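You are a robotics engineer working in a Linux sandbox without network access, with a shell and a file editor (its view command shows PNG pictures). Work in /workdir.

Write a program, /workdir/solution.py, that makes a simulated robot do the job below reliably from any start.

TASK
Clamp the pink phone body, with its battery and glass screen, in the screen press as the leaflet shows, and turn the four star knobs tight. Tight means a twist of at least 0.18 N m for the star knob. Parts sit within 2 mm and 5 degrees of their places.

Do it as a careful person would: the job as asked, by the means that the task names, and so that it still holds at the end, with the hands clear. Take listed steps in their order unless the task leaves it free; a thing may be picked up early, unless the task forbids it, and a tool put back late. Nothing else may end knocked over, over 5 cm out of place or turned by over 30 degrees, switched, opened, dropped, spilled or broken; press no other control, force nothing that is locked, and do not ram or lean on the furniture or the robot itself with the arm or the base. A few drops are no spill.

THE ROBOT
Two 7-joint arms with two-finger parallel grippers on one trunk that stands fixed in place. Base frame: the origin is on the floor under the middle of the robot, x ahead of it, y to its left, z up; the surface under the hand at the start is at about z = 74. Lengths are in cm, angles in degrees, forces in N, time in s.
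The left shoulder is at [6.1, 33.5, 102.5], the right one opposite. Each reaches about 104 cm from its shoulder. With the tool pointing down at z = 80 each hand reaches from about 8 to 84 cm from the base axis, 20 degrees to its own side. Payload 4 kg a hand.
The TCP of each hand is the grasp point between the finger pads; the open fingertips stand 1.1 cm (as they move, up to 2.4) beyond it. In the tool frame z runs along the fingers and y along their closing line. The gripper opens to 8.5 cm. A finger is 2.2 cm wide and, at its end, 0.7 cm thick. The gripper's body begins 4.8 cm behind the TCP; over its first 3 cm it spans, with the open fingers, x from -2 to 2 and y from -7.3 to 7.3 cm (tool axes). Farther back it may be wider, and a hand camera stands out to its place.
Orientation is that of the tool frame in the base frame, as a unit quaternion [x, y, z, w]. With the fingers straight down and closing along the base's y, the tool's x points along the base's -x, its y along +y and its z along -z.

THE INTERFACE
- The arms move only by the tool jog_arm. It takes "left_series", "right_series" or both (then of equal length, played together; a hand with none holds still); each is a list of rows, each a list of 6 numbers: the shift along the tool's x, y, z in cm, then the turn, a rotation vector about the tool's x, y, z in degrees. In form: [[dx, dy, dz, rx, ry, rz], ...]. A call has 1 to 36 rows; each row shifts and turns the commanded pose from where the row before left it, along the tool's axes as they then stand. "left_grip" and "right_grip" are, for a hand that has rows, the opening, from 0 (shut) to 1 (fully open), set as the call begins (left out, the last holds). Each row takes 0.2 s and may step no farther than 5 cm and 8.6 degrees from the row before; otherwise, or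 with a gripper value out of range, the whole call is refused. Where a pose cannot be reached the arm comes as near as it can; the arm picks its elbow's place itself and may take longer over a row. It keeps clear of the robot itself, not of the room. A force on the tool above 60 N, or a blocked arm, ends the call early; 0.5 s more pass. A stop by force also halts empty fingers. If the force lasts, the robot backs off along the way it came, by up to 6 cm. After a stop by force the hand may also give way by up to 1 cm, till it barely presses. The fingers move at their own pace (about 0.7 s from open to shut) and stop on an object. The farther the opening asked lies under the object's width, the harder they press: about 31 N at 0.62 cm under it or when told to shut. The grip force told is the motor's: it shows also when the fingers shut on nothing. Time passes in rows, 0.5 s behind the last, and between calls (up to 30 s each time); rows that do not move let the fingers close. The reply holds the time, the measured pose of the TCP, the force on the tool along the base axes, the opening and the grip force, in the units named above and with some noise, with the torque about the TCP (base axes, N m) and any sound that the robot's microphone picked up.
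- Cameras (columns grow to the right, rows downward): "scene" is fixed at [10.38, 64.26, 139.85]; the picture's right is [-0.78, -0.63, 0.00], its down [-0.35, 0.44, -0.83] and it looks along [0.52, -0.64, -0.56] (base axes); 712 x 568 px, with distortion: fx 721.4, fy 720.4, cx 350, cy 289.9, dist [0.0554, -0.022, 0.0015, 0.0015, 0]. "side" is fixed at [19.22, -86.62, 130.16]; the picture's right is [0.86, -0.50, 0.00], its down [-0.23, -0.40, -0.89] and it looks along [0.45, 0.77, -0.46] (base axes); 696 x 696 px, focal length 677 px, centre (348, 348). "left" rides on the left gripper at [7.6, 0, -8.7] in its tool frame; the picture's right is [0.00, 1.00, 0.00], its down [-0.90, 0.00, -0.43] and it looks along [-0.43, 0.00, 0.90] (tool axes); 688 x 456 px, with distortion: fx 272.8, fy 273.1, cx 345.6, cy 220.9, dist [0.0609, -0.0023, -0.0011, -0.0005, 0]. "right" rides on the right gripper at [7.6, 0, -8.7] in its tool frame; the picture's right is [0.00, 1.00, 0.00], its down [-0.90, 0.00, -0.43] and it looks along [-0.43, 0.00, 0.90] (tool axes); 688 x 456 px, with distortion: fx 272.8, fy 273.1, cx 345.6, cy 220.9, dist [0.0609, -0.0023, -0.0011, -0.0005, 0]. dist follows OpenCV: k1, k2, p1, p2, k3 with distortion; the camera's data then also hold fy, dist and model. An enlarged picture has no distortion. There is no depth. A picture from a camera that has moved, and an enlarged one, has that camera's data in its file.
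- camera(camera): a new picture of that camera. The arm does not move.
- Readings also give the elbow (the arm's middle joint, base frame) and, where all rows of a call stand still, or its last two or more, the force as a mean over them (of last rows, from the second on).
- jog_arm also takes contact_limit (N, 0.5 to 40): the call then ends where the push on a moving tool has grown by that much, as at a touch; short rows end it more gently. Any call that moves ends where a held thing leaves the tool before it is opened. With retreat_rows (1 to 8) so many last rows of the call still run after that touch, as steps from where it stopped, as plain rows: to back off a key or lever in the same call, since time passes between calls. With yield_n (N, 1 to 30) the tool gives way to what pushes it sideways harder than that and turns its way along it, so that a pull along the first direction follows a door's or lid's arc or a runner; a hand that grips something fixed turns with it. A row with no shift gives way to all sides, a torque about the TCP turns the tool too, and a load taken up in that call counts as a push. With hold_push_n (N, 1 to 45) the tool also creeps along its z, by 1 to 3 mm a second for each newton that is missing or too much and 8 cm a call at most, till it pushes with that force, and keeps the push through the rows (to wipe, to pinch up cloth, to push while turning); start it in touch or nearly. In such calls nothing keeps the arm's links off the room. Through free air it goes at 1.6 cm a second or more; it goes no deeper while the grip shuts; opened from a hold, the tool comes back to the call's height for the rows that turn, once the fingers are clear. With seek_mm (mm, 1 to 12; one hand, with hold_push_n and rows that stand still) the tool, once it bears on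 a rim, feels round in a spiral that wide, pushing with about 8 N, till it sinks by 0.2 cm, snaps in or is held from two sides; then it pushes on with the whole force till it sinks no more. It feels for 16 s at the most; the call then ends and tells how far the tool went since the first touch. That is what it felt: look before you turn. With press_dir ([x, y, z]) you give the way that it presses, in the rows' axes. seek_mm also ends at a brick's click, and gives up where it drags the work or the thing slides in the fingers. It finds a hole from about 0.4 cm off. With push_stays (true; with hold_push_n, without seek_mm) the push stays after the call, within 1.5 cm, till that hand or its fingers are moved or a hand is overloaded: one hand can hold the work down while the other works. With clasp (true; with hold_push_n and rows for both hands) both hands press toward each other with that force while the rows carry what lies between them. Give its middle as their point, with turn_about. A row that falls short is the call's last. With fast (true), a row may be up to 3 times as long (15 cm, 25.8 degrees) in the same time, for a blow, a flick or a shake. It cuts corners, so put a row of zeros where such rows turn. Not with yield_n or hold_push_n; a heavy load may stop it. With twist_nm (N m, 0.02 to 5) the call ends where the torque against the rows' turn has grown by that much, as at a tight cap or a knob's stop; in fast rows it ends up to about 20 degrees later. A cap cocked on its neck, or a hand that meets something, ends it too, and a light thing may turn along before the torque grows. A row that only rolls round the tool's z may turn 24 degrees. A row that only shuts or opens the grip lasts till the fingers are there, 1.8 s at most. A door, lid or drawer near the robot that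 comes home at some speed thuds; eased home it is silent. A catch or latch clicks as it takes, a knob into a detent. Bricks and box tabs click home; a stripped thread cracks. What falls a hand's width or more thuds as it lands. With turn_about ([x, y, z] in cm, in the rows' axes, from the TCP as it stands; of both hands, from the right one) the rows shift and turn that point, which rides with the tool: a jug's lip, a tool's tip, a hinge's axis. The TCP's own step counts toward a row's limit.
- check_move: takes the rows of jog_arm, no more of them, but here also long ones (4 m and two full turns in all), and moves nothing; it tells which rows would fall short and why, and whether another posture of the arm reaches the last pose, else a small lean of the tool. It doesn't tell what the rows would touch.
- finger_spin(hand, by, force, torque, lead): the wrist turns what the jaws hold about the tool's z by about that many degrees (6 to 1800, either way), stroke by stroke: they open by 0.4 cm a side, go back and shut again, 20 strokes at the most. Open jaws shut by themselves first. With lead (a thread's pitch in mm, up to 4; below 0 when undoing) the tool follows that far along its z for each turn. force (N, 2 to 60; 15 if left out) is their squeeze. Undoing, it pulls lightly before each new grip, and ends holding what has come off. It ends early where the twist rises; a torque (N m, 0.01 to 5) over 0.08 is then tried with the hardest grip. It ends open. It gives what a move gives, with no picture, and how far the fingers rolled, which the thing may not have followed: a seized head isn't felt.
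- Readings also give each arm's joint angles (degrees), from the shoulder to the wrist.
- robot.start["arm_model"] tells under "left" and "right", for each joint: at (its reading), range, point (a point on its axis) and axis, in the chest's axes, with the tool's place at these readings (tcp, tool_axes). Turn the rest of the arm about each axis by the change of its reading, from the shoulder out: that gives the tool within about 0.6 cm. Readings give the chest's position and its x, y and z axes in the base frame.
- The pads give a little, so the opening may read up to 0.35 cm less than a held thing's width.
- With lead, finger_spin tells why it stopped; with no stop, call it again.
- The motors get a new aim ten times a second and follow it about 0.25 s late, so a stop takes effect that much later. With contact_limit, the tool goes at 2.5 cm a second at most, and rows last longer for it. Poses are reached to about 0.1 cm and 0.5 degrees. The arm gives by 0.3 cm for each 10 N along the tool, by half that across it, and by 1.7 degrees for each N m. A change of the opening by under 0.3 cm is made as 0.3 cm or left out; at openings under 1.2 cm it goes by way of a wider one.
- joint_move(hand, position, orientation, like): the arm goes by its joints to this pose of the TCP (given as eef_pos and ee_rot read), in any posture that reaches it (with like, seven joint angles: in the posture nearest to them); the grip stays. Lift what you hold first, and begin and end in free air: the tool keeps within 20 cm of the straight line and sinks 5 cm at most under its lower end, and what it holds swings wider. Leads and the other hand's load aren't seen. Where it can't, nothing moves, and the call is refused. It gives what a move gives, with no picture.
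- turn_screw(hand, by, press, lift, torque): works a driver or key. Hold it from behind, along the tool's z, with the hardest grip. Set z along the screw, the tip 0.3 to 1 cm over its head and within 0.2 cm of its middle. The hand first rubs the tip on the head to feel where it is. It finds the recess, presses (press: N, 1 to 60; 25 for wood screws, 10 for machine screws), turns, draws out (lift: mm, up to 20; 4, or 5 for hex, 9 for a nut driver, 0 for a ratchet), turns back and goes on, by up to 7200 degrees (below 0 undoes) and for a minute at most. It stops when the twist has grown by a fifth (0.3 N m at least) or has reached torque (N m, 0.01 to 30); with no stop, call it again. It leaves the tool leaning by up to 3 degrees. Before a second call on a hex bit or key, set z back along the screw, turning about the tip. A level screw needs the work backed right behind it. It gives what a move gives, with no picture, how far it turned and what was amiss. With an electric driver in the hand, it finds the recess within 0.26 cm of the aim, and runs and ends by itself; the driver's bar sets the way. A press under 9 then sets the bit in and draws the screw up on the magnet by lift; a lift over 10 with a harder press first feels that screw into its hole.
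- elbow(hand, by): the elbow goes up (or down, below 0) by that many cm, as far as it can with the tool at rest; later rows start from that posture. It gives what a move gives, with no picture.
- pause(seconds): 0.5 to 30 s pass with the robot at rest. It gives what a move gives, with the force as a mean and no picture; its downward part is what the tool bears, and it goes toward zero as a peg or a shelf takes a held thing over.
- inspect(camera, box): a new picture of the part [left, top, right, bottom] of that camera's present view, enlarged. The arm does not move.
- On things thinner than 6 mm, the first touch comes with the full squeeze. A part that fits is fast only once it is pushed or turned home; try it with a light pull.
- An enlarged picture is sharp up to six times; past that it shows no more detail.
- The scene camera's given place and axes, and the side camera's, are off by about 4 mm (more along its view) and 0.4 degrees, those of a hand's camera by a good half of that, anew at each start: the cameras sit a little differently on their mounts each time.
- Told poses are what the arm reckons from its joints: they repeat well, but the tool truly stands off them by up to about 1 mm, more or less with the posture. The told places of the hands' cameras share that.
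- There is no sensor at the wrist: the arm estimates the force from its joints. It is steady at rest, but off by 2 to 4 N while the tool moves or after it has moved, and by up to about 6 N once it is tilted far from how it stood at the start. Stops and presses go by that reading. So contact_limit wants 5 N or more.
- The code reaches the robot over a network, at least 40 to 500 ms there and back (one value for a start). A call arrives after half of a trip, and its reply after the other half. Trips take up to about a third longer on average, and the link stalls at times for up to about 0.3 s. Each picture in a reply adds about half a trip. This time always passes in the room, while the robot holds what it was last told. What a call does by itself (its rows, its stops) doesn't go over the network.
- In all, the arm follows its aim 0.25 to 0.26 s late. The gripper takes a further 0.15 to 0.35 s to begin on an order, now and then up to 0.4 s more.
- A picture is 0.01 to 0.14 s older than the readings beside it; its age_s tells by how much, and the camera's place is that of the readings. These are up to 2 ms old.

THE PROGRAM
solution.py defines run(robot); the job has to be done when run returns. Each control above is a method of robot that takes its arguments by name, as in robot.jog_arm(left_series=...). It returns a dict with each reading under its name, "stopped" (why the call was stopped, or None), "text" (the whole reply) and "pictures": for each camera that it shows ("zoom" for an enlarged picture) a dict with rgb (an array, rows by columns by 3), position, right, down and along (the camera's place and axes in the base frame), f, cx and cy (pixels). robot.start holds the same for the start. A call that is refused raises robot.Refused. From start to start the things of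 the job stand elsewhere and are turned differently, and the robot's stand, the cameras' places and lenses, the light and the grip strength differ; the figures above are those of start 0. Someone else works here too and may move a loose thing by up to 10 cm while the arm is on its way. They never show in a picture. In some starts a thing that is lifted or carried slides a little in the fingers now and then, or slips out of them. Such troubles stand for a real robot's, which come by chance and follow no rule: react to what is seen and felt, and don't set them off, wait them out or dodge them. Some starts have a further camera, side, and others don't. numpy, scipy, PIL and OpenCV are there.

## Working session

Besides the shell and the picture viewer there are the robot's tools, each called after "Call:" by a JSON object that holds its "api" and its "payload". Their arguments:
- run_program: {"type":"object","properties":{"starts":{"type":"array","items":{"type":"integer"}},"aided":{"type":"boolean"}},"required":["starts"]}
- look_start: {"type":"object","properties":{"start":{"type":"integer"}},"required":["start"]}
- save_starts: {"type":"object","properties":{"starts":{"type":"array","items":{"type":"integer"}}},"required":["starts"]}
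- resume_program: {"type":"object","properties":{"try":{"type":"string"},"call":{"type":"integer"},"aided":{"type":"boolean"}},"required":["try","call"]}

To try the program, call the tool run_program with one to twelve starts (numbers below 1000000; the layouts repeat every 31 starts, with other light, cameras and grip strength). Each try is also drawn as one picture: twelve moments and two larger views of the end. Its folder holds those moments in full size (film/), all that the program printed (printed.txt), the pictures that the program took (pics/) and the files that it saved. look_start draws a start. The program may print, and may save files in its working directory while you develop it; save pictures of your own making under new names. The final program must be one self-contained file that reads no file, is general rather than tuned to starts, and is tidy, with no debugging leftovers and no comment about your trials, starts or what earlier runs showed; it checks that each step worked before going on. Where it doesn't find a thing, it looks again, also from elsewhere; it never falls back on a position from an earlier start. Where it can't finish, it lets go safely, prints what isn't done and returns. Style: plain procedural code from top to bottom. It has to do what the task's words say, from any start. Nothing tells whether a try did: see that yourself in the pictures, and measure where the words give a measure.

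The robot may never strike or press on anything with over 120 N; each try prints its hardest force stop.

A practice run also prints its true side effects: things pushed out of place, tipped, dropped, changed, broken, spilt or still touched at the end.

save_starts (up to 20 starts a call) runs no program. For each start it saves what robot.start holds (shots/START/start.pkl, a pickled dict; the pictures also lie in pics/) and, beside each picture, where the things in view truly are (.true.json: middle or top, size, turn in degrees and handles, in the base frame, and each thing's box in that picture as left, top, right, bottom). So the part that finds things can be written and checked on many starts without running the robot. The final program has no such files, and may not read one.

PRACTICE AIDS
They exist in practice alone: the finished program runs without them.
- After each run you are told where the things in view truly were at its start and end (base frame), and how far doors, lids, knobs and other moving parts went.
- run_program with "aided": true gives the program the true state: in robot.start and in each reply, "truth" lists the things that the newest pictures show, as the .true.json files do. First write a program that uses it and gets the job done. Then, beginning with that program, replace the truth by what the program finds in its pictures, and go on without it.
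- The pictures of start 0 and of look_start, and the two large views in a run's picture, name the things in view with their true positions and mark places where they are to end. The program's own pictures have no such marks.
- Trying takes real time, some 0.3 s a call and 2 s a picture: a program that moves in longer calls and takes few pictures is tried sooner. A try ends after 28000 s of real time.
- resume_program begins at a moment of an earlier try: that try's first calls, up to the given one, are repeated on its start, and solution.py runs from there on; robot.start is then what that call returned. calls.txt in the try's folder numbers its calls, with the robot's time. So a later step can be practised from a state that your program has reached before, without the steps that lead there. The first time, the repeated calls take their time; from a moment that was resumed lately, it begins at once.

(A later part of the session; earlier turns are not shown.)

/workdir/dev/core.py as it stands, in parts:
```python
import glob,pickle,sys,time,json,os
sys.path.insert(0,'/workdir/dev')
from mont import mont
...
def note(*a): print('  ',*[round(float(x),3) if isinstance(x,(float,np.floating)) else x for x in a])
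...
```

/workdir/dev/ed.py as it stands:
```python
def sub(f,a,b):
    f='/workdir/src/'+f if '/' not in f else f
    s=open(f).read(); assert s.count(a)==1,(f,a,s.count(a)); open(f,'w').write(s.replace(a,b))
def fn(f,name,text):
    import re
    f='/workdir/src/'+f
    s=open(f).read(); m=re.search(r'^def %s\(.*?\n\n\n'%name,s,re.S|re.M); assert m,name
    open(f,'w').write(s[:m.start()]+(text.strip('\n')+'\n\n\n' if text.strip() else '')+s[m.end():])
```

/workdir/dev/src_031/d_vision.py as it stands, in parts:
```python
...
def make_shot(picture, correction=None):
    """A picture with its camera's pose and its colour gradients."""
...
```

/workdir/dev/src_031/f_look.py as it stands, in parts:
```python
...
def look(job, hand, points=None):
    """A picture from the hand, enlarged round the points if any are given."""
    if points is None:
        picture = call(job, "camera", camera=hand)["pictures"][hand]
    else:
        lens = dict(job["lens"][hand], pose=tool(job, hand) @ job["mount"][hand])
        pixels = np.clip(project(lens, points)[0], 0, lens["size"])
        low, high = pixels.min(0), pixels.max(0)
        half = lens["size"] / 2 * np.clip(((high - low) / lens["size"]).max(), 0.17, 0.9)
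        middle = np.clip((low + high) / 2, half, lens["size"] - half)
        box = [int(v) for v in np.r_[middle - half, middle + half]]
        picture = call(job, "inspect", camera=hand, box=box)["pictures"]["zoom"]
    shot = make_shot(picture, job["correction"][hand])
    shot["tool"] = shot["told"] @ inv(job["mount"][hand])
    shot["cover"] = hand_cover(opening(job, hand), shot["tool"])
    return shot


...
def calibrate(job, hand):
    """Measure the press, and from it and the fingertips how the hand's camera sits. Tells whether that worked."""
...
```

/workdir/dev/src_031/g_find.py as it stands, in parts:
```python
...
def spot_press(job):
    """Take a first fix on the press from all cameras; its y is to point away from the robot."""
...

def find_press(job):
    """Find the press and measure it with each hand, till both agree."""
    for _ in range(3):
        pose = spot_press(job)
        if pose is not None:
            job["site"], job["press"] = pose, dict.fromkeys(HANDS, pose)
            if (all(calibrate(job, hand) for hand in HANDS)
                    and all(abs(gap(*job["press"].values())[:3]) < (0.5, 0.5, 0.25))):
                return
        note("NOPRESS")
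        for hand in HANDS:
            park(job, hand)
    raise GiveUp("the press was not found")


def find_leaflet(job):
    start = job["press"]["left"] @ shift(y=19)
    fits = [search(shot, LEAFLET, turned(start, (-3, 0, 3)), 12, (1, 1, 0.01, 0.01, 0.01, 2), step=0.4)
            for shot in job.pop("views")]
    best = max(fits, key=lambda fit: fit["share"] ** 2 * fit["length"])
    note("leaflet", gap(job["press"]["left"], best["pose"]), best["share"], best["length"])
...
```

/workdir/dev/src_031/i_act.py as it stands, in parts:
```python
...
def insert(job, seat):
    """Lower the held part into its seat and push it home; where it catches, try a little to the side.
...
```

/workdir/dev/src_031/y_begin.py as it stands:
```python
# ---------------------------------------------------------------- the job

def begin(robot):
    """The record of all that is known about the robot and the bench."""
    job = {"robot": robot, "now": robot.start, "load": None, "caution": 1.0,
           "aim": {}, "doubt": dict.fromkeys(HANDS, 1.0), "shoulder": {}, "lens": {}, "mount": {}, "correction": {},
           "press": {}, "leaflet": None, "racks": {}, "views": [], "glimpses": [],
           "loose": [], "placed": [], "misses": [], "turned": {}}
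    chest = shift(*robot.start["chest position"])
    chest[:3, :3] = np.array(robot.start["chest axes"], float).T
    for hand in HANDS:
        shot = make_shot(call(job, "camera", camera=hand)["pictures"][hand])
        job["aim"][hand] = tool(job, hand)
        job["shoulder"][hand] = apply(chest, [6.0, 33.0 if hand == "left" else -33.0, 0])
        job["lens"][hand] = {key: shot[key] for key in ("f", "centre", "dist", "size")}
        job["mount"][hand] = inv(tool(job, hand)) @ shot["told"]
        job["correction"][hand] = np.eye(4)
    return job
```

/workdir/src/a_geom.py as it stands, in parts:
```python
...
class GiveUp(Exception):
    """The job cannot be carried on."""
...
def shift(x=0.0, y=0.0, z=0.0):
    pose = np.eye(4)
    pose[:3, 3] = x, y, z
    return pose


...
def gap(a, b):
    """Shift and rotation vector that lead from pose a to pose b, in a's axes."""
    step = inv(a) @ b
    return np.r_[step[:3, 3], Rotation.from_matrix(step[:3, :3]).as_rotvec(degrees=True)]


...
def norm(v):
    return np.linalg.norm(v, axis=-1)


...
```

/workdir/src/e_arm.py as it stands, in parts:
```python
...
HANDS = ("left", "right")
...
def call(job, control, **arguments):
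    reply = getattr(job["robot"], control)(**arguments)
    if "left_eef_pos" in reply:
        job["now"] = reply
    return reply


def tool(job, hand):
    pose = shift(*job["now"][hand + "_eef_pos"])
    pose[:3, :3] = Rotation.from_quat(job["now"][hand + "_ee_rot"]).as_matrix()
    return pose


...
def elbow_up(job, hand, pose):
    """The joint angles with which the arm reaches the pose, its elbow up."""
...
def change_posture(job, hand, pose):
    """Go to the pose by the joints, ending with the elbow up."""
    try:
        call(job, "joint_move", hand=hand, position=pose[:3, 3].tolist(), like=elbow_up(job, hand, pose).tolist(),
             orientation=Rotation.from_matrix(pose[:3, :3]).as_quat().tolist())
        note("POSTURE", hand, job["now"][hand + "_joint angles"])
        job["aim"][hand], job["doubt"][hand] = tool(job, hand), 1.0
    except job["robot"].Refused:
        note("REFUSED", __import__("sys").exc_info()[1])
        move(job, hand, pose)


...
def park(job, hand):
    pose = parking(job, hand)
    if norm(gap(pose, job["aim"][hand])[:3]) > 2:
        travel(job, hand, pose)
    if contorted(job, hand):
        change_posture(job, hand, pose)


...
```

```bash
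cd /workdir; cat src/h_handle.py src/k_knobs.py
```

```text
# ---------------------------------------------------------------- choosing a grip

# How far the pads reach past the middle of what they bear on, and how far they lie to its side.
BITES = ((0.7, 0), (0.35, 0), (0.35, 0.7), (0.35, -0.7), (0.1, 0.95), (0.1, -0.95))


def grip_pose(kind, yaw, lean, along=0.0, skew=0.0):
    """The tool's pose in the part's frame: jaws level, leaning about their closing line."""
    spec = KINDS[kind]
    leaning = DOWN @ turn(y=lean)
    pad = apply(leaning, box_points(-1.1, 1.1, 0, 0, tip(spec["width"]) - 3.7, tip(spec["width"]), 0.1))
    tips = spec["tips"] if kind not in ("guide", "knob") else np.interp(abs(lean), (10, 45), (spec["tips"], 0.3))
    lift = tips - pad[:, 2].min()
    bearing_part = pad[(pad[:, 2] + lift >= spec["side"][0]) & (pad[:, 2] + lift <= spec["side"][1])]
    return turn(z=yaw) @ shift(along) @ turn(z=skew) @ shift(-bearing_part[:, 0].mean(), 0, lift) @ leaning


@lru_cache(maxsize=None)
def grips(kind):
    """The ways to hold a part. A rough one only serves to fetch it nearer."""
    width, found = KINDS[kind]["width"], []
    ways = {"guide": [(yaw, 0.3 if yaw < 180 else -0.3, 0) for yaw in (0, 90, 180, 270)],
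            "knob": [(yaw, 0, 0) for yaw in range(0, 360, 60)],
            "bar": [(yaw, x, skew) for yaw in (0, 180) for x in (0, -3, 3) for skew in (0, -25, 25, -50, 50)],
            "plate": [(yaw, x, skew) for yaw in (0, 180) for x in (0, -3, 3) for skew in (0, -20, 20)]}
    for yaw, along, skew in ways.get(kind, [(0, 0, 0), (180, 0, 0)]):
        span = (width + 2.2 * np.sin(np.radians(abs(skew)))) / np.cos(np.radians(skew))
        for lean in (0, 5, -5, 10, -10, 20, -20, 30, -30, 40, -40, 50, -50):
            effort = 0.3 * abs(lean) + (1.2 if 10 < abs(lean) < 30 else 0.6) * abs(skew) + 4 * abs(along)
            found.append({"pose": grip_pose(kind, yaw, lean, along, skew), "held": grip_pose(kind, yaw, lean, along),
                          "lean": lean, "yaw": yaw, "span": span, "width": width, "rest": np.eye(4), "effort": effort,
                          "rough": bool(skew or abs(along) > 1 or abs(lean) > 30)})
    return sorted(found, key=lambda grasp: grasp["effort"])


def round_grips(kind, lying):
    """Grips from all sides on a tipped guide or knob: pose, width, effort and how it can then be set down."""
    width, height = KINDS[kind]["width"], KINDS[kind]["size"][2]
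    middle = shift(0.8, 0.8, 1.2) if kind == "guide" else shift(z=1.35)
    yaws = (0, 90, 180, 270) if kind == "guide" else bearing(lying[2]) + np.arange(0, 360, 45)
    for lean in range(-180, 180, 6):
        left = lean - np.clip(lean, -26, 50)
        for depth, across in BITES[:len(BITES) if kind == "guide" else 4]:
            bite = DOWN @ turn(y=lean) @ shift(across, 0, depth - tip(width))
            effort = 8 * abs(across) - 15 * depth
            for yaw in yaws:
                cheek = apply(turn(z=-yaw), middle[:3, 3]) * (1, 0, 1)
                yield (turn(z=yaw) @ shift(*cheek) @ bite, width, effort + 1.5 * abs(left) + 0.3 * abs(lean),
                       turn(y=-left) @ turn(z=-yaw))
            for yaw in (45, 225) if kind == "guide" and not across else ():
                yield (turn(z=yaw) @ shift(z=1.2) @ bite, 3.65, effort + 10 + 1.5 * abs(left) + 0.3 * abs(lean),
                       turn(y=-left) @ turn(z=-yaw))
            for way in (90, -90):
                yield (shift(*middle[:2, 3], height / 2) @ turn(x=way) @ bite, height, effort + 300,
                       shift(*-lying[:3, 3]) @ lying)


def edge_grips(kind, lying):
    """Grips on a flat part that slopes; where its low edge rests on something, the jaws slope less."""
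    length, width, height = KINDS[kind]["size"]
    slope, side = abs(bearing(lying[2, 2:0:-1])), np.copysign(1, lying[2, 1])
    for roll in [90] if slope > 60 else np.linspace(0, slope, int(min(slope / 4, 4)) + 1):
        cos, sin = np.cos(np.radians(roll)), np.sin(np.radians(roll))
        pinch = shift(y=-side * width / 2) @ turn(x=-side * roll) @ shift(y=side * (width * cos - height * sin) / 2)
        for yaw in (0, 180):
            for lean in (0, 8, -8, 18, -18, 30, -30, 45, -45):
                plain = grip_pose(kind, yaw, lean)
                for along in np.linspace(-1, 1, 7) * (length / 2 - 1.4):
                    for lift in (0.0, 0.12):
                        yield (shift(along) @ pinch @ shift(z=lift + (roll > 60) * (width * sin - 0.9)) @ plain,
                               width * cos + height * sin, roll + 0.4 * abs(lean) + 4 * abs(along) + 40 * lift,
                               turn(x=side * min(roll, 48)))


def turning_grips(kind):
    """Steep grips at the end of a flat part, to stand it on its other end so that it tips over."""
    spec = KINDS[kind]
    for yaw in (0, 180):
        for lean in (48, 54):
            yield (shift(z=-spec["tips"]) @ grip_pose(kind, yaw, lean, spec["size"][0] / 2 - 2), spec["width"],
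                   -2 * lean, turn(y=-104) @ turn(z=-yaw))


def odd_grips(part):
    """The ways to hold a part that lies askew, so as to set it down anew."""
    kind, found = part["kind"], []
    ways = list((round_grips if kind in ("guide", "knob") else edge_grips)(kind, part["pose"]))
    if part.get("face down"):
        ways += turning_grips(kind)
    for pose, width, effort, rest in ways:
        lean = 180 - tilt_of(part["pose"] @ pose)
        if lean < 55:
            found.append({"pose": pose, "held": pose, "span": width, "width": width, "rest": rest,
                          "effort": effort + 0.01 * lean ** 2, "rough": True})
    return sorted(found, key=lambda grasp: grasp["effort"])


def backed_off(pose, by):
    """The tool's pose drawn back upward, along the faces of its pads."""
    return shift(*(by * unit(np.array([0.0, 0.0, 1.0]) - pose[2, 1] * pose[:3, 1]))) @ pose


def can_hold(job, hand, pose, width, boxes, lift=2.0):
    return (reachable(job, hand, pose) and reachable(job, hand, backed_off(pose, lift))
            and room(job, hand, pose, width, boxes) >= 0)


def strain(job, hand, pose):
    stretch, _, _, roll = posture(job, hand, pose)
    return 0.03 * abs(roll) + 3 * max(stretch - 71, 0)


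def free_seats(job, kind):
    return [seat for seat in SEATS[kind] if not any(k == kind and apart(s, seat) < 1 for k, s in job["placed"])]


def sweep(job, hand, seat, lean):
    """The widest clockwise stroke round a knob's seat: its first and last yaw there."""
    grasp, at = grip_pose("knob", 0, lean), job["press"][hand] @ shift(*seat[:3, 3])
    boxes = furniture(job, hand) + [obstacle(job["press"][hand] @ other, *part_box("knob")[:5], 2.7)
                                    for other in SEATS["knob"] if apart(other, seat) > 1]
    middle = bearing(at[:3, 3] - job["shoulder"][hand]) + 180 - yaw_of(at)
    best, first = (0.0, 0.0), None
    for yaw in middle + np.arange(153, -154, -9):
        if not can_hold(job, hand, at @ turn(z=yaw) @ grasp, KNOB_OPEN, boxes):
            first = None
            continue
        first = yaw if first is None else first
        best = max(best, (first, yaw), key=lambda arc: arc[0] - arc[1])
    return best


def seatings(job, kind):
    """The ways to put a part in place, by hand and grip: the effort, and the seat."""
    spec, found = KINDS[kind], {}
    for hand in HANDS:
        boxes, press = obstacles(job, hand), job["press"][hand] @ shift(z=0.45 if kind == "battery" else 0.15)
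        for seat in free_seats(job, kind):
            arcs = {lean: sweep(job, hand, seat, lean) for lean in (0, 10, 20, 30)} if kind == "knob" else {}
            for k, grasp in enumerate(grips(kind)):
                choices = [found.get((hand, k), (np.inf, None))]
                if kind == "knob":
                    first, last = arcs.get(grasp["lean"], (0, 0))
                    if first - last > 70:
                        choices.append(((306 - first + last) / 2, seat @ turn(z=first - grasp["yaw"])))
                elif not grasp["rough"]:
                    choices += [(abs(grasp["lean"]) + strain(job, hand, press @ way @ grasp["held"]), way)
                                for way in turned(seat, range(0, 360, spec["period"]))
                                if can_hold(job, hand, press @ way @ grasp["held"], spec["width"] + LET_GO, boxes,
                                            spec["entry"] + HOVER - seat[2, 3])]
                if choices[-1][1] is not None:
                    found[hand, k] = min(choices, key=lambda choice: choice[0])
    return found


def takings(job, part, ways):
    """Which of the ways to take a loose part are open, by hand and grip: the effort, and how wide to open."""
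    found = {}
    for hand in HANDS:
        boxes, enough = obstacles(job, hand, part), len(found) + 10
        failed = [pose for kind, h, pose in job["misses"] if (kind, h) == (part["kind"], hand)]
        for k, grasp in enumerate(ways):
            pose = part["pose"] @ grasp["pose"]
            if grasp["rough"] and len(found) > enough + 20 * len(failed):
                continue
            for spare, effort in ((1.4, 0), (0.7, 15)):
                width = min(grasp["span"] + spare + 0.3, FULL_WIDTH)
                on_the_way = [(pose, grasp["width"] + 0.3)] + [(backed_off(pose, by), width) for by in (1.5, 3)]
                if can_hold(job, hand, pose, width, boxes) and not (
                        part.get("askew") and any(room(job, hand, *stage, boxes) < 0 for stage in on_the_way)):
                    effort += 20 * sum(norm(gap(miss, grasp["pose"]) / (2, 2, 2, 16, 16, 16)) < 1 for miss in failed)
                    found[hand, k] = effort + grasp["effort"] + strain(job, hand, pose), grasp["span"] + spare
                    break
    return found


def free_spots(job, hand, kind, part=None):
    """Places within the hand's reach with room for a part and the fingers round it, or else the roomiest."""
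    press = job["press"][hand]
    spots = apply(press, grid(28, 4) + (6, 0, 0))
    spots = spots[(spots[:, 0] > press[0, 3] - 25) & (spots[:, 0] < press[0, 3] + 6)
                  & (norm((spots - job["shoulder"][hand])[:, :2]) < STRETCH - 3)]
    clear = distances(spots + (0, 0, 0.5), obstacles(job, hand, part))
    return spots[clear >= min(KINDS[kind]["size"][0] / 2 + 3, np.sort(clear)[-12])]


def lies_free(kind, pose, boxes):
    return distances(apply(pose, box_points(*part_box(kind), 1.0)), boxes).min() > 1.5


def detour(job, part, taken, seated):
    """A spot where the part can be set down in one grip, and taken to its seat in another."""
    kind, ways = part["kind"], grips(part["kind"])
    firsts = sorted(taken, key=lambda way: taken[way][0])[:4]
    seconds = sorted(seated, key=lambda way: seated[way][0])[:6]
    boxes, choices = obstacles(job, firsts[0][0], part), []
    for spot in free_spots(job, firsts[0][0], kind, part):
        for pose in turned(shift(*spot), range(0, 360, 30)):
            first, second = ([(efforts[hand, k][0] + strain(job, hand, pose @ ways[k]["held"]), (hand, k))
                              for hand, k in best if reachable(job, hand, pose @ ways[k]["held"], 1.5)]
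                             for efforts, best in ((taken, firsts), (seated, seconds)))
            if first and second:
                carry = 0.1 * (apart(pose, part["pose"]) + apart(pose, job["press"]["left"]))
                choices.append((min(first)[0] + min(second)[0] + carry, min(first)[1], min(second)[1], pose))
    for effort, first, second, pose in sorted(choices, key=lambda choice: choice[0]):
        if lies_free(kind, pose, boxes) and all(
                can_hold(job, hand, pose @ ways[k]["held"], KINDS[kind]["width"] + 2, boxes)
                for hand, k in (first, second)):
            return [{"effort": effort + REGRIP, "way": first, "spot": pose}]
    return []


def plan(job, part, seated):
    """The easiest way on for a part: straight to a seat, or to where it can be taken anew.

    What lies askew may be in the way of the others, and so comes first.
    """
    ways = odd_grips(part) if part.get("askew") else grips(part["kind"])
    taken = takings(job, part, ways)
    if part.get("askew"):
        plans = [{"effort": taken[way][0] - 999, "way": way} for way in taken]
    else:
        plans = [{"effort": taken[way][0] + seated[way][0], "way": way, "seat": seated[way][1]}
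                 for way in taken if way in seated]
        if taken and seated and not any(p["effort"] < REGRIP for p in plans):
            plans += detour(job, part, taken, seated)
    if not plans:
        return None
    best = min(plans, key=lambda p: p["effort"])
    hand, k = best["way"]
    return dict(best, part=part, hand=hand, grasp=ways[k], width=taken[hand, k][1])


def pushes_for(job, hand, part):
    """The shifts for which a part has room, with those first that bring it nearest to a free spot."""
    points = apply(part["pose"], SKINS[part["kind"]]["point"]) + (0, 0, 0.15)
    boxes, spots = obstacles(job, hand, part), free_spots(job, hand, part["kind"], part)
    allowed, found = min(distances(points, boxes).min(), 0.0) - 0.2, []
    for frame in turned(level(part["pose"], 0), range(0, 360, 15)):
        for by in range(1, 9):
            if distances(points + by * frame[:3, 0], boxes).min() < allowed:
                break
            if by % 2 == 0:
                found.append(by * frame[:3, 0])
    return sorted(found, key=lambda way: norm(spots - points.mean(0) - way).min() - 0.2 * norm(way))


def pushing_poses(job, hand, part, way):
    """Poses of the shut hand for shifting a part that way: just behind it, or else on top of a small one."""
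    points = apply(part["pose"], SKINS[part["kind"]]["point"])
    frame = shift(*points.mean(0)[:2], job["press"][hand][2, 3]) @ turn(z=bearing(way))
    points = apply(inv(frame), points)
    lane = points[abs(points[:, 1]) < 1.4]
    rear = lane[lane[:, 0] < lane[:, 0].min() + 0.5]
    outward = bearing(frame[:3, 3] - job["shoulder"][hand]) - bearing(way)
    behind, on_top = [], []
    for aside, lean, yaw in product((0, 0.8, -0.8), (0, -5, 15, 30, 45, 55), (90, 270, 0, 180)):
        facing = turn(z=outward) @ turn(y=-lean) @ turn(z=yaw - outward) @ DOWN
        tips = apply(facing, box_points(-1.1, 1.1, -0.8, 0.8, -1.0, tip(0), 0.4))
        for z in np.maximum((rear[:, 2].min(), rear[:, 2].mean() - 0.1), 0.06):
            low = tips[tips[:, 2] - tips[:, 2].min() < max(rear[:, 2].max() - z, 0.2)]
            behind.append(frame @ shift(rear[:, 0].min() - 0.3 - low[:, 0].max(), aside - low[:, 1].mean(),
                                        z - tips[:, 2].min()) @ facing)
        if part["kind"] in ("guide", "knob") and lean < 20:
            top = points[abs(points[:, 1] - 2 * aside) < 0.9, 2].max(initial=0.5)
            on_top.append(frame @ shift(-0.2, 2 * aside, top - 0.15) @ facing @ shift(z=-tip(0)))
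    itself = [obstacle(part["pose"], *part_box(part["kind"]))]
    return [pose for pose in behind if room(job, hand, pose, 0.0, itself) > -0.6] + on_top


def plan_push(job, part):
    """How to push a part that is hemmed in toward the open bench: the hand, its first pose and its shift."""
    hands = HANDS[::1 if part["pose"][1, 3] > 0 else -1]
    for way, hand in product(pushes_for(job, hands[0], part), hands):
        boxes = obstacles(job, hand, part)
        for pose in pushing_poses(job, hand, part, way):
            if (all(can_hold(job, hand, shift(*(t * way)) @ pose, 0.0, boxes) for t in np.linspace(0, 1, 6))
                    and all(room(job, hand, shift(z=z) @ pose, 0.0, boxes) >= 0 for z in (1.5, 3, 5))):
                return hand, pose, way
    return None


# ---------------------------------------------------------------- the star knobs

PITCH, FIRST_THREAD = 0.1, 0.58  # the thread takes a knob at this height over its bar
PULL_UP, FIRM = 45.0, 25.0  # the stroke and the squeeze (N) for tightening
TIGHT, STIFFNESS = 0.18, 0.008  # N m, and N m for each degree of a seated knob
GIVE = 1.7  # degrees that the arm yields for each N m


def stud_of(seat):
    return tuple(seat[:2, 3].round(1))


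def swing(job, hand, axis, degrees, sink=0.0):
    """Turn the hand clockwise round an upright axis, sinking by that much on the way."""
    grasp = inv(axis) @ job["aim"][hand]
    rolling = norm(grasp[:2, 2:]).max() < 1e-6
    count = int(np.ceil(abs(degrees) / (20 if rolling else 8)))
    poses = [axis @ shift(z=-sink * t) @ turn(z=-degrees * t) @ grasp for t in np.arange(1, count + 1) / count]
    return jog(job, hand, poses, touching=True, twist_nm=0.9)


def start_knob(job, seat, lean):
    """Set the held knob on its stud and turn it, till the thread holds against a light pull."""
    hand = job["load"]["hand"]
    first, last = sweep(job, hand, seat, lean)
    for offset in KINDS["knob"]["play"] * FEELING:
        target = line_up(job, seat, offset)
        move(job, hand, carrying(job, target @ shift(z=FIRST_THREAD - 0.25)), step=0.1, touching=True)
        swing(job, hand, target, first - last, PITCH * (first - last) / 360)
        low = shift(z=tool(job, hand)[2, 3] - job["aim"][hand][2, 3]) @ job["aim"][hand]
        move(job, hand, shift(z=0.35) @ low, step=0.15, touching=True)
        note("  pulled", gap(target, tool(job, hand) @ job["load"]["pose"])[:3], tool(job, hand)[2, 3] - low[2, 3], force(job, hand))
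        if tool(job, hand)[2, 3] - low[2, 3] < 0.17:
            move(job, hand, low, touching=True)
            job["turned"][stud_of(seat)] = first - last
            return
        note("RETRY", "knob")
        rise(job, hand, 1.2)
    raise Awkward


def reach_knob(job, seat):
    """Bring an open hand round a knob, ready for a stroke. Gives the hand, the knob's axis and the stroke."""
    arcs = {(hand, lean): sweep(job, hand, seat, lean) for hand in HANDS for lean in (0, 10, 20, 30)}
    hand, lean = max(arcs, key=lambda way: arcs[way][0] - arcs[way][1] - 3 * way[1]
                     - apart(job["aim"][way[0]], job["press"][way[0]]))
    first, last = arcs[hand, lean]
    grasp = turn(z=first) @ shift(z=0.1) @ grip_pose("knob", 0, lean)
    take_turn(job, hand)
    for _ in range(4):
        travel(job, hand, job["press"][hand] @ shift(*seat[:3, 3]) @ shift(z=3.5) @ grasp, KNOB_OPEN)
        axis = check_press(job, hand, "knob", seat) @ shift(*seat[:3, 3])
        settle(job, hand, shift(z=2.3) @ axis @ grasp, (0.6, 0.3, 0))
        if not move(job, hand, axis @ grasp, step=0.4, contact_limit=10):
            return hand, axis, first - last
        note("BUMPED", "knob")
        rise(job, hand, 4)
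    raise GiveUp("the fingers do not get round a star knob")


def run_down(job, seat, height):
    """Spin a knob down its stud till it stands that high over its bar."""
    hand, axis, stroke = reach_knob(job, seat)
    left = 360 * (FIRST_THREAD - height) / PITCH - job["turned"].get(stud_of(seat), 0.0)
    job["turned"][stud_of(seat)] = 360 * (FIRST_THREAD - height) / PITCH
    count = int(np.ceil(left / stroke))
    for k in range(count):
        grip(job, hand, KINDS["knob"]["width"] - 0.6)
        stopped = swing(job, hand, axis, left / count, 0.12)
        grip(job, hand, KNOB_OPEN)
        if stopped:
            note("STOPPED", "run down")
            rise(job, hand, 4)
            hand, axis, _ = reach_knob(job, seat)
        elif k < count - 1:
            swing(job, hand, axis, -left / count, -0.12)
    rise(job, hand, 4)


def knob_angle(job, hand, axis):
    shot = look(job, hand, around("knob", axis, 0.6))
    fit = search(shot, SHAPES["knob"], turned(axis, range(0, 60, 6)), 0.3, (0.2, 0.2, 0.2, 0.3, 0.3, 5), step=0.1)
    show("knob", shot, fit)
    note("  knob", gap(axis, fit["pose"]), fit["share"])
    return yaw_of(fit["pose"])


def feel_twist(job, hand, axis, degrees):
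    """Swing in short steps. Gives the mean twist against the hand, from its torque and from its lag."""
    twists = []
    for _ in range(5):
        swing(job, hand, axis, degrees / 5)
        lever = (tool(job, hand)[:3, 3] - axis[:3, 3]) / 100
        twists += [job["now"][hand + "_ft_torque"][2] + np.cross(lever, force(job, hand))[2],
                   gap(axis, tool(job, hand) @ inv(job["aim"][hand]) @ axis)[5] / GIVE]
    note("  twists", np.array(twists[::2]), np.array(twists[1::2]))
    return float(np.mean(twists))


def pull_up(job, seat, strokes):
    """Turn a knob with a firm grip till the fingers slide round it. Gives its turn and the last twist."""
    hand, axis, _ = reach_knob(job, seat)
    total = 0.0
    for _ in range(strokes):
        before = knob_angle(job, hand, axis)
        for under in (0.36, 0.7, 1.1):
            grip(job, hand, KINDS["knob"]["width"] - under)
            if job["now"][hand + "_finger_force"] > FIRM:
                break
        twist = feel_twist(job, hand, axis, PULL_UP)
        note("  squeeze", job["now"][hand + "_finger_force"], opening(job, hand))
        grip(job, hand, KNOB_OPEN)
        twist -= feel_twist(job, hand, axis, -PULL_UP)
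        followed = wrap(before - knob_angle(job, hand, axis) - PULL_UP / 2, 60) + PULL_UP / 2
        total += followed
        note("  pulled up", seat[:2, 3], followed, twist)
        if followed < PULL_UP / 3:
            break
    rise(job, hand, 4)
    return total, twist


def tighten(job):
    """Bring the knobs down evenly, so that the bars stay level, and pull them up crosswise till none yields."""
    seats = SEATS["knob"]
    for height in (0.17, 0.015):
        for seat in seats:
            run_down(job, seat, height)
    for strokes in (1, 1, 2, 2, 3, 4, 6, 6):
        mark(job)
        turns, twists = np.array([pull_up(job, seat, strokes) for seat in seats]).T
        note("ROUND", turns.round(), twists)
        # Turning one knob takes load off the others.
        if twists.min() - STIFFNESS * turns.max() >= TIGHT:
            return
    raise GiveUp("a twist of %.2f N m was not felt on every star knob" % TIGHT)
```

```bash
cd /workdir; cat src/i_act.py; cat dev/ed.py
```

```text
# ---------------------------------------------------------------- taking and placing

def forget(job, part):
    job["loose"] = [other for other in job["loose"] if other is not part]


def rise(job, hand, by, width=None):
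    move(job, hand, drawn_in(job, hand, shift(z=by) @ job["aim"][hand]), width, step=1.5)


def check_load(job):
    """See how the held part lies in the fingers now. Gives its pose on the bench."""
    load = job["load"]
    hand, kind = load["hand"], load["kind"]
    squeeze = np.diag([1, opening(job, hand) / load["grasp"]["width"] if kind == "foam" else 1, 1, 1])
    shape = moved(OVER_PRESS[kind], squeeze)
    shot = look(job, hand, around(kind, tool(job, hand) @ load["pose"], 0.6))
    pose = shot["tool"] @ load["pose"] @ inv(load.get("bias", np.eye(4)))
    freedom = (0.2, 0.2, 0.1, 1.5, 1.5, 2)
    fit = refine([shot], moved(HUELESS[kind], squeeze), pose, (0.05, 0.05, 0.03, 0.4, 0.4, 0.8), 0.08)
    shifted = max((refine([shot], shape, pose @ shift(x), freedom, reach)
                   for x, reach in ((0, 0.25), (-0.12, 0.08), (0.12, 0.08))), key=lambda other: other["share"])
    if shifted["share"] > fit["share"] + (0.05 if "bias" in load else 0.02):
        fit = shifted
    if fit["share"] < 0.8 or fit["weakest"] < 0.55:
        pad = shot["tool"] @ shift(z=tip(opening(job, hand)))
        poses = [pad @ turn(y=a) @ inv(pad) @ pose @ shift(z=z) for a in range(-24, 25, 4) for z in (0, -0.4)]
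        other = search(shot, shape, poses + turned(pose, range(-28, 29, 4)), 1.2, freedom)
        if quality(other) > quality(fit) + 0.12:
            fit = other
    show("held " + kind, shot, fit)
    note("  held", kind, gap(pose, fit["pose"]), fit["share"], fit["weakest"], tone_share(shot, kind, fit["pose"]), opening(job, hand))
    if fit["share"] > 0.5:
        # One picture tells the distance poorly; the height at which the part was taken tells it better.
        slid = abs(fit["pose"][2, 3] - pose[2, 3]) > 0.16
        load.setdefault("bias", np.eye(4) if slid else inv(fit["pose"]) @ along_sight(shot, fit["pose"], pose[2, 3]))
        load["pose"] = inv(shot["tool"]) @ fit["pose"] @ load["bias"]
    return tool(job, hand) @ load["pose"]


def carrying(job, pose):
    """The tool's pose that brings the held part to this pose."""
    return pose @ inv(job["load"]["pose"])


def check_part(job, hand, part):
    """Look whether a loose part still lies where it was seen. Gives its pose if so."""
    kind, pose = part["kind"], part["pose"]
    if not part.get("askew"):
        return sight(job, hand, kind, pose, (-8, 0, 8), 0.5 if part.get("measured") else 0.72)
    shot = look(job, hand, around(kind, pose, 0.8))
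    fit = refine([shot], OVER_PRESS[kind], pose, (0.05, 0.05, 0.03, 0.3, 0.3, 0.5), 0.3, cover_of(job, hand, pose))
    show("askew " + kind, shot, fit)
    note("  askew", kind, gap(pose, fit["pose"]), fit["share"])
    return fit["pose"] if fit["share"] > 0.4 else None


def pick(job, choice):
    """Take the part as planned. Gives False if it has to be looked for and planned anew."""
    hand, part, grasp = choice["hand"], choice["part"], choice["grasp"]
    kind, goal, boxes = part["kind"], part["pose"] @ grasp["pose"], obstacles(job, hand, part)
    height = min(np.ptp(around(kind, part["pose"], 0)[:, 2]), 2.4)
    over = [drawn_in(job, hand, backed_off(goal, height + more)) for more in (3.5, 5, 7, 9)]
    take_turn(job, hand)
    travel(job, hand, max(over, key=lambda pose: min(room(job, hand, pose, FULL_WIDTH, boxes), 0.3)), FULL_WIDTH)
    pose = check_part(job, hand, part)
    if pose is None:
        return False
    goal = pose @ grasp["pose"]
    jog(job, hand, [job["aim"][hand]] * 3 + between(job["aim"][hand], backed_off(goal, height + 1.0), 1.0),
        choice["width"])
    settle(job, hand, backed_off(goal, height + 0.3), (0.3, 0))
    move(job, hand, goal, step=0.3, contact_limit=8)
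    note("BLOCKED", gap(goal, tool(job, hand)), force(job, hand)) if tool(job, hand)[2, 3] > goal[2, 3] + 0.3 else 0
    if tool(job, hand)[2, 3] < goal[2, 3] + 0.3:
        move(job, hand, goal)
        grip(job, hand, grasp["width"] - (0.45 if kind == "foam" else 0.9))
        note("  gripped", opening(job, hand), job["now"][hand + "_finger_force"], gap(goal, tool(job, hand)))
        if max(grasp["width"] - 0.55, 0.04) < opening(job, hand) < max(grasp["span"], KINDS[kind]["width"]) + 0.35:
            job["load"] = {"hand": hand, "kind": kind, "grasp": grasp,
                           "pose": inv(tool(job, hand)) @ goal @ inv(grasp["held"])}
            if not move(job, hand, drawn_in(job, hand, shift(z=2) @ goal), step=0.5, contact_limit=14):
                return True
            job["load"] = None
        grip(job, hand, choice["width"])
    note("MISSED", kind)
    job["misses"].append((kind, hand, grasp["pose"]))
    move(job, hand, drawn_in(job, hand, backed_off(goal, 6)), step=1.5)
    return False


def let_go(job, hand, by=LET_GO):
    job["load"] = None
    grip(job, hand, opening(job, hand) + by)
    move(job, hand, drawn_in(job, hand, backed_off(job["aim"][hand], 6)), step=1.5)


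def set_down(job, pose):
    hand, kind = job["load"]["hand"], job["load"]["kind"]
    travel(job, hand, carrying(job, shift(z=2.5) @ pose))
    check_load(job)
    move(job, hand, carrying(job, shift(z=1.5) @ pose), step=1.0)
    move(job, hand, carrying(job, shift(z=-0.1) @ pose), step=0.2, contact_limit=6)
    held = tool(job, hand) @ job["load"]["pose"]
    let_go(job, hand, 1.4)
    if tilt_of(held) < 10:
        job["loose"].append({"kind": kind, "pose": level(held, job["press"][hand][2, 3])})
    else:
        seek(job, kind, held)


def put_aside(job):
    """Set the held part down on another, free spot, as upright as the grip allows."""
    load = job["load"]
    hand, kind = load["hand"], load["kind"]
    rest = load["grasp"]["rest"]
    rest = shift(z=-apply(rest, SKINS[kind]["triangle"])[..., 2].min()) @ rest
    poses = [pose @ rest for spot in free_spots(job, hand, kind) for pose in turned(shift(*spot), range(0, 360, 20))]
    boxes = obstacles(job, hand)
    poses = [pose for pose in poses if reachable(job, hand, carrying(job, pose), 1.5) and lies_free(kind, pose, boxes)]
    poses.sort(key=lambda pose: apart(pose, job["press"][hand] @ shift(y=-14))
               + 40 * (apart(pose, job["aim"][hand] @ load["pose"]) < 7)
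               + norm(gap(job["aim"][hand], carrying(job, pose)) * (0.5, 0.5, 0.5, 0.1, 0.1, 0.1)))
    for lift in (0.0, 0.3, 0.6, 1.0, 1.5):
        for pose in poses[:150]:
            if can_hold(job, hand, carrying(job, shift(z=lift) @ pose), opening(job, hand) + 1.4, boxes):
                note("ASIDE", kind, pose[:3, 3], round(tilt_of(pose)), lift)
                set_down(job, shift(z=lift) @ pose)
                return
    raise GiveUp("there is no room to set the %s down" % KINDS[kind]["name"])


def check_press(job, hand, kind, seat):
    """Measure from here what a part of this kind fits into. Gives the press's pose to match."""
    press, load = job["press"][hand], job["load"]
    shot = look(job, hand, around("press", press, 0))
    cover = apply(press, assembly(job)["triangle"][len(assembly(job, ["guide"])["triangle"]):])
    shape = assembly(job, ["guide"])
    if kind == "battery":
        shape, cover = moved(SHAPES["body"], SEATS["body"][0]), apply(press, shape["triangle"])
    if load:
        cover = np.concatenate([cover, apply(shot["tool"] @ load["pose"], SHAPES[load["kind"]]["triangle"])])
    mouth = shift(*seat[:2, 3], KINDS[kind]["entry"])
    shape, freedom = moved(shape, inv(mouth)), (0.1, 0.1, 0.004, 0.1, 0.1, 0.3)
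    fit = refine([shot], shape, press @ mouth, freedom, 0.2, cover)
    if fit["weakest"] < 0.45:
        poses = [pose @ mouth for pose in turned(press, (-3, 0, 3))]
        fit = max(fit, search(shot, shape, poses, 1.5, freedom, cover), key=lambda f: f["share"])
    if fit["share"] < 0.35:
        shot, poses = look(job, hand), [pose @ mouth for pose in turned(press, range(-30, 31, 3))]
        fit = search(shot, shape, poses, 10, freedom, cover, 0.3)
    show("press", shot, fit)
    note("  press", gap(press @ mouth, fit["pose"]), fit["share"], fit["weakest"], fit["length"])
    found = fit["pose"] @ inv(mouth) if fit["share"] > 0.45 else press
    if apart(found, press) > 0.4 or abs(gap(press, found)[5]) > 1.5:
        note("PRESS MOVED", gap(press, found))
        job["press"] = {h: pose @ level(inv(press) @ found, 0) for h, pose in job["press"].items()}
    return found


def height_over(kind, seat, pose):
    """How far the highest corner of a part's foot stands over its seat."""
    x, y, _ = KINDS[kind]["size"]
    return float(apply(inv(seat) @ pose, ring(oblong(x / 2, y / 2), 0))[:, 2].max())


def check_grip(job, seat):
    """Where the part has slid in the fingers, make sure that it can still be brought to its seat."""
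    load = job["load"]
    hand, kind = load["hand"], load["kind"]
    slid = gap(inv(load["grasp"]["held"]), load["pose"])
    if norm(slid[:3]) > 0.3 or norm(slid[3:5]) > 3.5:
        note("SLID", kind, slid)
        pose = carrying(job, job["press"][hand] @ seat @ shift(z=0.45))
        if kind == "knob" or not can_hold(job, hand, pose, opening(job, hand) + LET_GO, obstacles(job, hand)):
            raise Awkward


def line_up(job, seat, offset):
    """Bring the held part just over the mouth of its seat. Gives the seat's pose on the bench."""
    hand, kind = job["load"]["hand"], job["load"]["kind"]
    depth = KINDS[kind]["entry"] - seat[2, 3]
    for _ in range(4):
        check_grip(job, seat)
        travel(job, hand, drawn_in(job, hand, carrying(job, job["press"][hand] @ seat @ shift(z=depth + HOVER))))
        held = check_load(job)
        target = check_press(job, hand, kind, seat) @ shift(*offset) @ seat
        off = gap(target @ shift(z=depth + HOVER), held)
        if norm(off[:3]) < 0.8 and norm(off[3:]) < 3:
            break
    settle(job, hand, carrying(job, target @ shift(z=depth + 0.2)))
    note("  hover", gap(target, tool(job, hand) @ job["load"]["pose"]), force(job, hand))
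    if apart(target, tool(job, hand) @ job["load"]["pose"]) > 0.35:
        raise Awkward
    return target


def push_down(job, hand, pose, newtons):
    """Go down to the pose and on till the hand pushes with that force, then ease off."""
    if not move(job, hand, shift(z=-newtons / 14) @ pose, step=0.15, contact_limit=newtons):
        slack = tool(job, hand)[2, 3] - job["aim"][hand][2, 3]
        move(job, hand, shift(z=slack - 0.05) @ job["aim"][hand], touching=True)


def insert(job, seat):
    """Lower the held part into its seat and push it home; where it catches, try a little to the side.

    A flat part that catches at one end tilts up there, and so shows which way it has to go.
    """
    hand, kind = job["load"]["hand"], job["load"]["kind"]
    spec = KINDS[kind]
    depth = spec["entry"] - seat[2, 3]
    drift = np.zeros(2)
    for offset in spec["play"] * FEELING:
        target = line_up(job, seat, offset + drift)
        move(job, hand, carrying(job, target @ shift(z=max(depth - 0.5, -0.1))), step=0.1,
             contact_limit=10 if kind == "guide" else 6)
        note("  entered", gap(target, tool(job, hand) @ job["load"]["pose"]), depth, force(job, hand))
        if kind == "battery":
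            return
        held = check_load(job)
        if height_over(kind, target, held) < depth - 0.2:
            if kind == "foam":
                move(job, hand, carrying(job, target @ shift(z=0.1)), step=0.15, contact_limit=6)
                return
            for push in spec["pushes"]:
                push_down(job, hand, carrying(job, target), push)
                note("  pushed", push, gap(target, tool(job, hand) @ job["load"]["pose"]), force(job, hand))
                height = height_over(kind, target, check_load(job))
                if height < 0.12:
                    break
            if height < 0.3:
                return
        elif kind not in ("guide", "bar") and tilt_of(inv(target) @ held) > 1:
            drift += 0.08 * unit((seat @ inv(target) @ held)[:2, 2])
        note("RETRY", kind, drift)
        rise(job, hand, 1.5)
    raise Awkward


def tamp(job, hand, point, width, newtons):
    """Press on a point with the fingertips. Gives how far over it they came to rest."""
    pose = job["aim"][hand]
    tips = apply(pose, [(x, 0, tip(width)) for x in (-1.1, 0, 1.1)])
    goal = shift(*(point - np.r_[tips[1, :2], tips[:, 2].min()])) @ pose
    travel(job, hand, shift(z=max(pose[2, 3] - goal[2, 3], 1.0)) @ goal)
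    move(job, hand, shift(z=0.9) @ goal, step=1.0)
    push_down(job, hand, goal, newtons)
    height = tool(job, hand)[2, 3] - goal[2, 3]
    note("  tamped", newtons, height)
    rise(job, hand, 1)
    return height


def press_home(job, hand, kind, target):
    """Press a part that fits tightly down into its seat, in the middle and toward both ends."""
    top, width = KINDS[kind]["size"][2], 0.0 if kind == "guide" else 1.6
    points = {"guide": [(0.45, 0.45)], "body": [(4.2, 0), (-5.4, 0)]}.get(kind, [(0, 0), (-1.6, 0), (1.6, 0)])
    grip(job, hand, width)
    for newtons in (15, 25, 36) if kind in ("battery", "guide") else (6,):
        if max([tamp(job, hand, apply(target, (x, y, top)), width, newtons) for x, y in points][-2:]) < 0.07:
            break
    rise(job, hand, 6, 6.0)


def look_at_seat(job, hand, kind, seat):
    """Look for a part that has been let go over a seat. Gives the seat's pose, and the part's or None."""
    target = check_press(job, hand, kind, seat) @ seat
    shot = look(job, hand, around(kind, target, 0.7))
    shape = subset(SHAPES[kind], SHAPES[kind]["marked"]) if kind == "battery" else OVER_PRESS[kind]
    cover = apply(target @ inv(seat), assembly(job, but=seat)["triangle"])
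    fit = max((refine([shot], shape, start @ shift(z=z), (0.2, 0.2, 0.1, 1, 1, 3), reach, cover)
               for z, reach in ((0, 0.12), (0, 0.3), (0.4, 0.2))
               for start in turned(target, range(0, 60, 10) if kind == "knob" else [0])), key=lambda fit: fit["share"])
    show("placed " + kind, shot, fit)
    note("PLACED", kind, gap(target, fit["pose"]), fit["share"], fit["weakest"], tone_share(shot, kind, fit["pose"], cover))
    there = fit["share"] > 0.55 and tone_share(shot, kind, fit["pose"], cover) > 0.3
    return target, fit["pose"] if there else None


def in_seat(kind, target, pose, height):
    return (pose is not None and apart(pose, target) < 0.25 and height_over(kind, target, pose) < height
            and (kind == "knob" or abs(wrap(yaw_of(pose) - yaw_of(target), KINDS[kind]["period"])) < 5))


def check_seated(job, choice, last):
    """Tell whether a part, last held at that place, has ended in its seat; else find where it lies."""
    hand, kind, seat = choice["hand"], choice["part"]["kind"], choice["seat"]
    target, pose = job["press"][hand] @ seat, None
    proud = {"battery": 0.55, "guide": 0.7, "bar": 0.5, "knob": 0.9}.get(kind, 0.4)
    if apart(last, target) < 2:
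        target, pose = look_at_seat(job, hand, kind, seat)
    if not in_seat(kind, target, pose, proud):
        note("UNSEATED", kind)
        part = seek(job, kind, last)
        if part is None or not in_seat(kind, target, part["pose"], proud):
            return False
        forget(job, part)
        take_turn(job, hand)
        travel(job, hand, drawn_in(job, hand, shift(z=6) @ target @ choice["grasp"]["held"]))
        pose = part["pose"]
    if kind == "battery" or kind not in ("bar", "knob") and height_over(kind, target, pose) > 0.22:
        note("PRESSING", kind) if kind != "battery" else 0
        press_home(job, hand, kind, target)
        target, pose = look_at_seat(job, hand, kind, seat)
        if not in_seat(kind, target, pose, 0.25):
            part = seek(job, kind, target)
            if part is None or not in_seat(kind, target, part["pose"], 0.3):
                return False
            forget(job, part)
    job["placed"].append((kind, seat @ shift(z=0.5) if kind == "knob" else seat))
    return True


def push_free(job, part):
    """Push a part that no grip can get at toward the open bench. Gives where to look for it then."""
    push = plan_push(job, part) or plan_push(dict(job, caution=0.3), part)
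    if push is None:
        return part["pose"]
    hand, pose, way = push
    note("PUSH", part["kind"], hand, pose[:3, 3], round(180 - tilt_of(pose)), way)
    take_turn(job, hand)
    grip(job, hand, 0.0)
    travel(job, hand, drawn_in(job, hand, shift(z=5) @ pose))
    settle(job, hand, shift(z=2) @ pose, (0.3, 0))
    move(job, hand, pose, step=0.3, contact_limit=6)
    if tool(job, hand)[2, 3] < pose[2, 3] + 0.35:
        move(job, hand, pose, touching=True)
        move(job, hand, shift(*way) @ pose, step=0.5, contact_limit=10)
        note("  pushed", gap(pose, tool(job, hand)), force(job, hand))
        move(job, hand, shift(*(-0.4 * unit(way))) @ job["aim"][hand])
    place = shift(*(tool(job, hand) - pose)[:2, 3]) @ part["pose"]
    rise(job, hand, 8)
    return place


def choose(job, kind):
    """The next thing to do with a part of this kind.

    Where no grip is open, the part gets a closer look, then a wider choice of grips, and then a push.
    """
    for _ in range(8):
        seek(job, kind)
        seated, parts = seatings(job, kind), [part for part in job["loose"] if part["kind"] == kind]
        if not parts:
            raise GiveUp("the %s was not found" % KINDS[kind]["name"])
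        for caution in (1.0, 0.3):
            plans = [p for p in (plan(dict(job, caution=caution), part, seated) for part in parts) if p]
            if plans:
                return min(plans, key=lambda p: p["effort"])
        note("NOPLAN", kind)
        for part in parts:
            if part.get("measured") and not part["askew"]:
                part["askew"] = True
            else:
                place = push_free(job, part) if part.get("measured") else part["pose"]
                forget(job, part)
                locate(job, kind, place)
    raise GiveUp("the fingers cannot get at the %s" % KINDS[kind]["name"])


def deliver(job, choice):
    """Take the held part where the plan says and let it go. Tells whether that was in its seat."""
    if "spot" in choice:
        set_down(job, choice["spot"])
        return False
    if "seat" in choice:
        try:
            if job["load"]["kind"] == "knob":
                start_knob(job, choice["seat"], choice["grasp"]["lean"])
            else:
                insert(job, choice["seat"])
            let_go(job, choice["hand"])
            return True
        except Awkward:
            note("AWKWARD")
            job["misses"].append((job["load"]["kind"], choice["hand"], choice["grasp"]["pose"]))
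    put_aside(job)
    return False


def fit_part(job, kind):
    """Fetch one part of this kind and put it in its place."""
    for _ in range(16):
        mark(job)
        choice = choose(job, kind)
        hand, part = choice["hand"], choice["part"]
        note("PLAN", kind, hand, gap(DOWN, choice["grasp"]["pose"]), choice["width"], part["pose"][:3, 3], round(tilt_of(part["pose"])), [k for k in ("spot", "seat") if k in choice])
        try:
            taken = pick(job, choice)
            forget(job, part)
            if not taken:
                note("AGAIN", kind)
                seek(job, kind, part["pose"])
                continue
            check_load(job)
            if not deliver(job, choice):
                continue
            last = job["press"][hand] @ choice["seat"]
        except Slipped:
            note("SLIPPED", kind, tool(job, hand)[:3, 3])
            last, job["load"] = tool(job, hand) @ job["load"]["pose"], None
            forget(job, part)
            grip(job, hand, choice["grasp"]["width"] + LET_GO)
            rise(job, hand, 6)
        if "seat" not in choice:
            seek(job, kind, last)
        elif check_seated(job, choice, last):
            return
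    raise GiveUp("the %s could not be put in its place" % KINDS[kind]["name"])


def sub(f,a,b):
    f='/workdir/src/'+f if '/' not in f else f
    s=open(f).read(); assert s.count(a)==1,(f,a,s.count(a)); open(f,'w').write(s.replace(a,b))
def fn(f,name,text):
    import re
    f='/workdir/src/'+f
    s=open(f).read(); m=re.search(r'^def %s\(.*?\n\n\n'%name,s,re.S|re.M); assert m,name
    open(f,'w').write(s[:m.start()]+(text.strip('\n')+'\n\n\n' if text.strip() else '')+s[m.end():])
```

```bash
cd /workdir; cat > /tmp/e.py <<'E'
import sys; sys.path.insert(0,'/workdir/dev')
from ed import *
fn('g_find.py','find_press','''
def find_press(job):
    """Find the press and measure it with each hand; their readings are then offset so that both agree."""
    for _ in range(3):
        pose = spot_press(job)
        if pose is not None:
            job["site"], job["press"] = pose, dict.fromkeys(HANDS, pose)
            if all(calibrate(job, hand) for hand in HANDS) and norm(gap(*job["press"].values())[:3]) < 1:
                break
        note("NOPRESS")
        for hand in HANDS:
            park(job, hand)
    else:
        raise GiveUp("the press was not found")
    middle = np.mean([pose[:3, 3] for pose in job["press"].values()], 0)
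    for hand in HANDS:
        job["offset"][hand] = middle - job["press"][hand][:3, 3]
        for poses in (job["press"], job["aim"]):
            poses[hand] = shift(*job["offset"][hand]) @ poses[hand]
''')
sub('e_arm.py','''    pose = shift(*job["now"][hand + "_eef_pos"])''','''    pose = shift(*(job["now"][hand + "_eef_pos"] + job["offset"][hand]))''')
sub('e_arm.py','''        call(job, "joint_move", hand=hand, position=pose[:3, 3].tolist(), like=elbow_up(job, hand, pose).tolist(),
             orientation=Rotation.from_matrix(pose[:3, :3]).as_quat().tolist())''','''        call(job, "joint_move", hand=hand, position=(pose[:3, 3] - job["offset"][hand]).tolist(),
             orientation=Rotation.from_matrix(pose[:3, :3]).as_quat().tolist(), like=elbow_up(job, hand, pose).tolist())''')
sub('f_look.py','''    shot = make_shot(picture, job["correction"][hand])''','''    shot = make_shot(dict(picture, position=picture["position"] + job["offset"][hand]), job["correction"][hand])''')
sub('y_begin.py','''    job = {"robot": robot, "now": robot.start, "load": None, "caution": 1.0,
''','''    job = {"robot": robot, "now": robot.start, "load": None, "caution": 1.0, "offset": dict.fromkeys(HANDS, np.zeros(3)),
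''')
E
python /tmp/e.py; grep -n "eef_pos\|\"position\"" src/*.py; awk 'length>120 && !/note\(|mark\(|show\(/ {print FILENAME": "FNR}' src/*.py
```

```text
src/d_vision.py:8:    told[:3, 3] = picture["position"]
src/e_arm.py:11:    if "left_eef_pos" in reply:
src/e_arm.py:17:    pose = shift(*(job["now"][hand + "_eef_pos"] + job["offset"][hand]))
src/f_look.py:15:    shot = make_shot(dict(picture, position=picture["position"] + job["offset"][hand]), job["correction"][hand])
src/y_begin.py: 5
```

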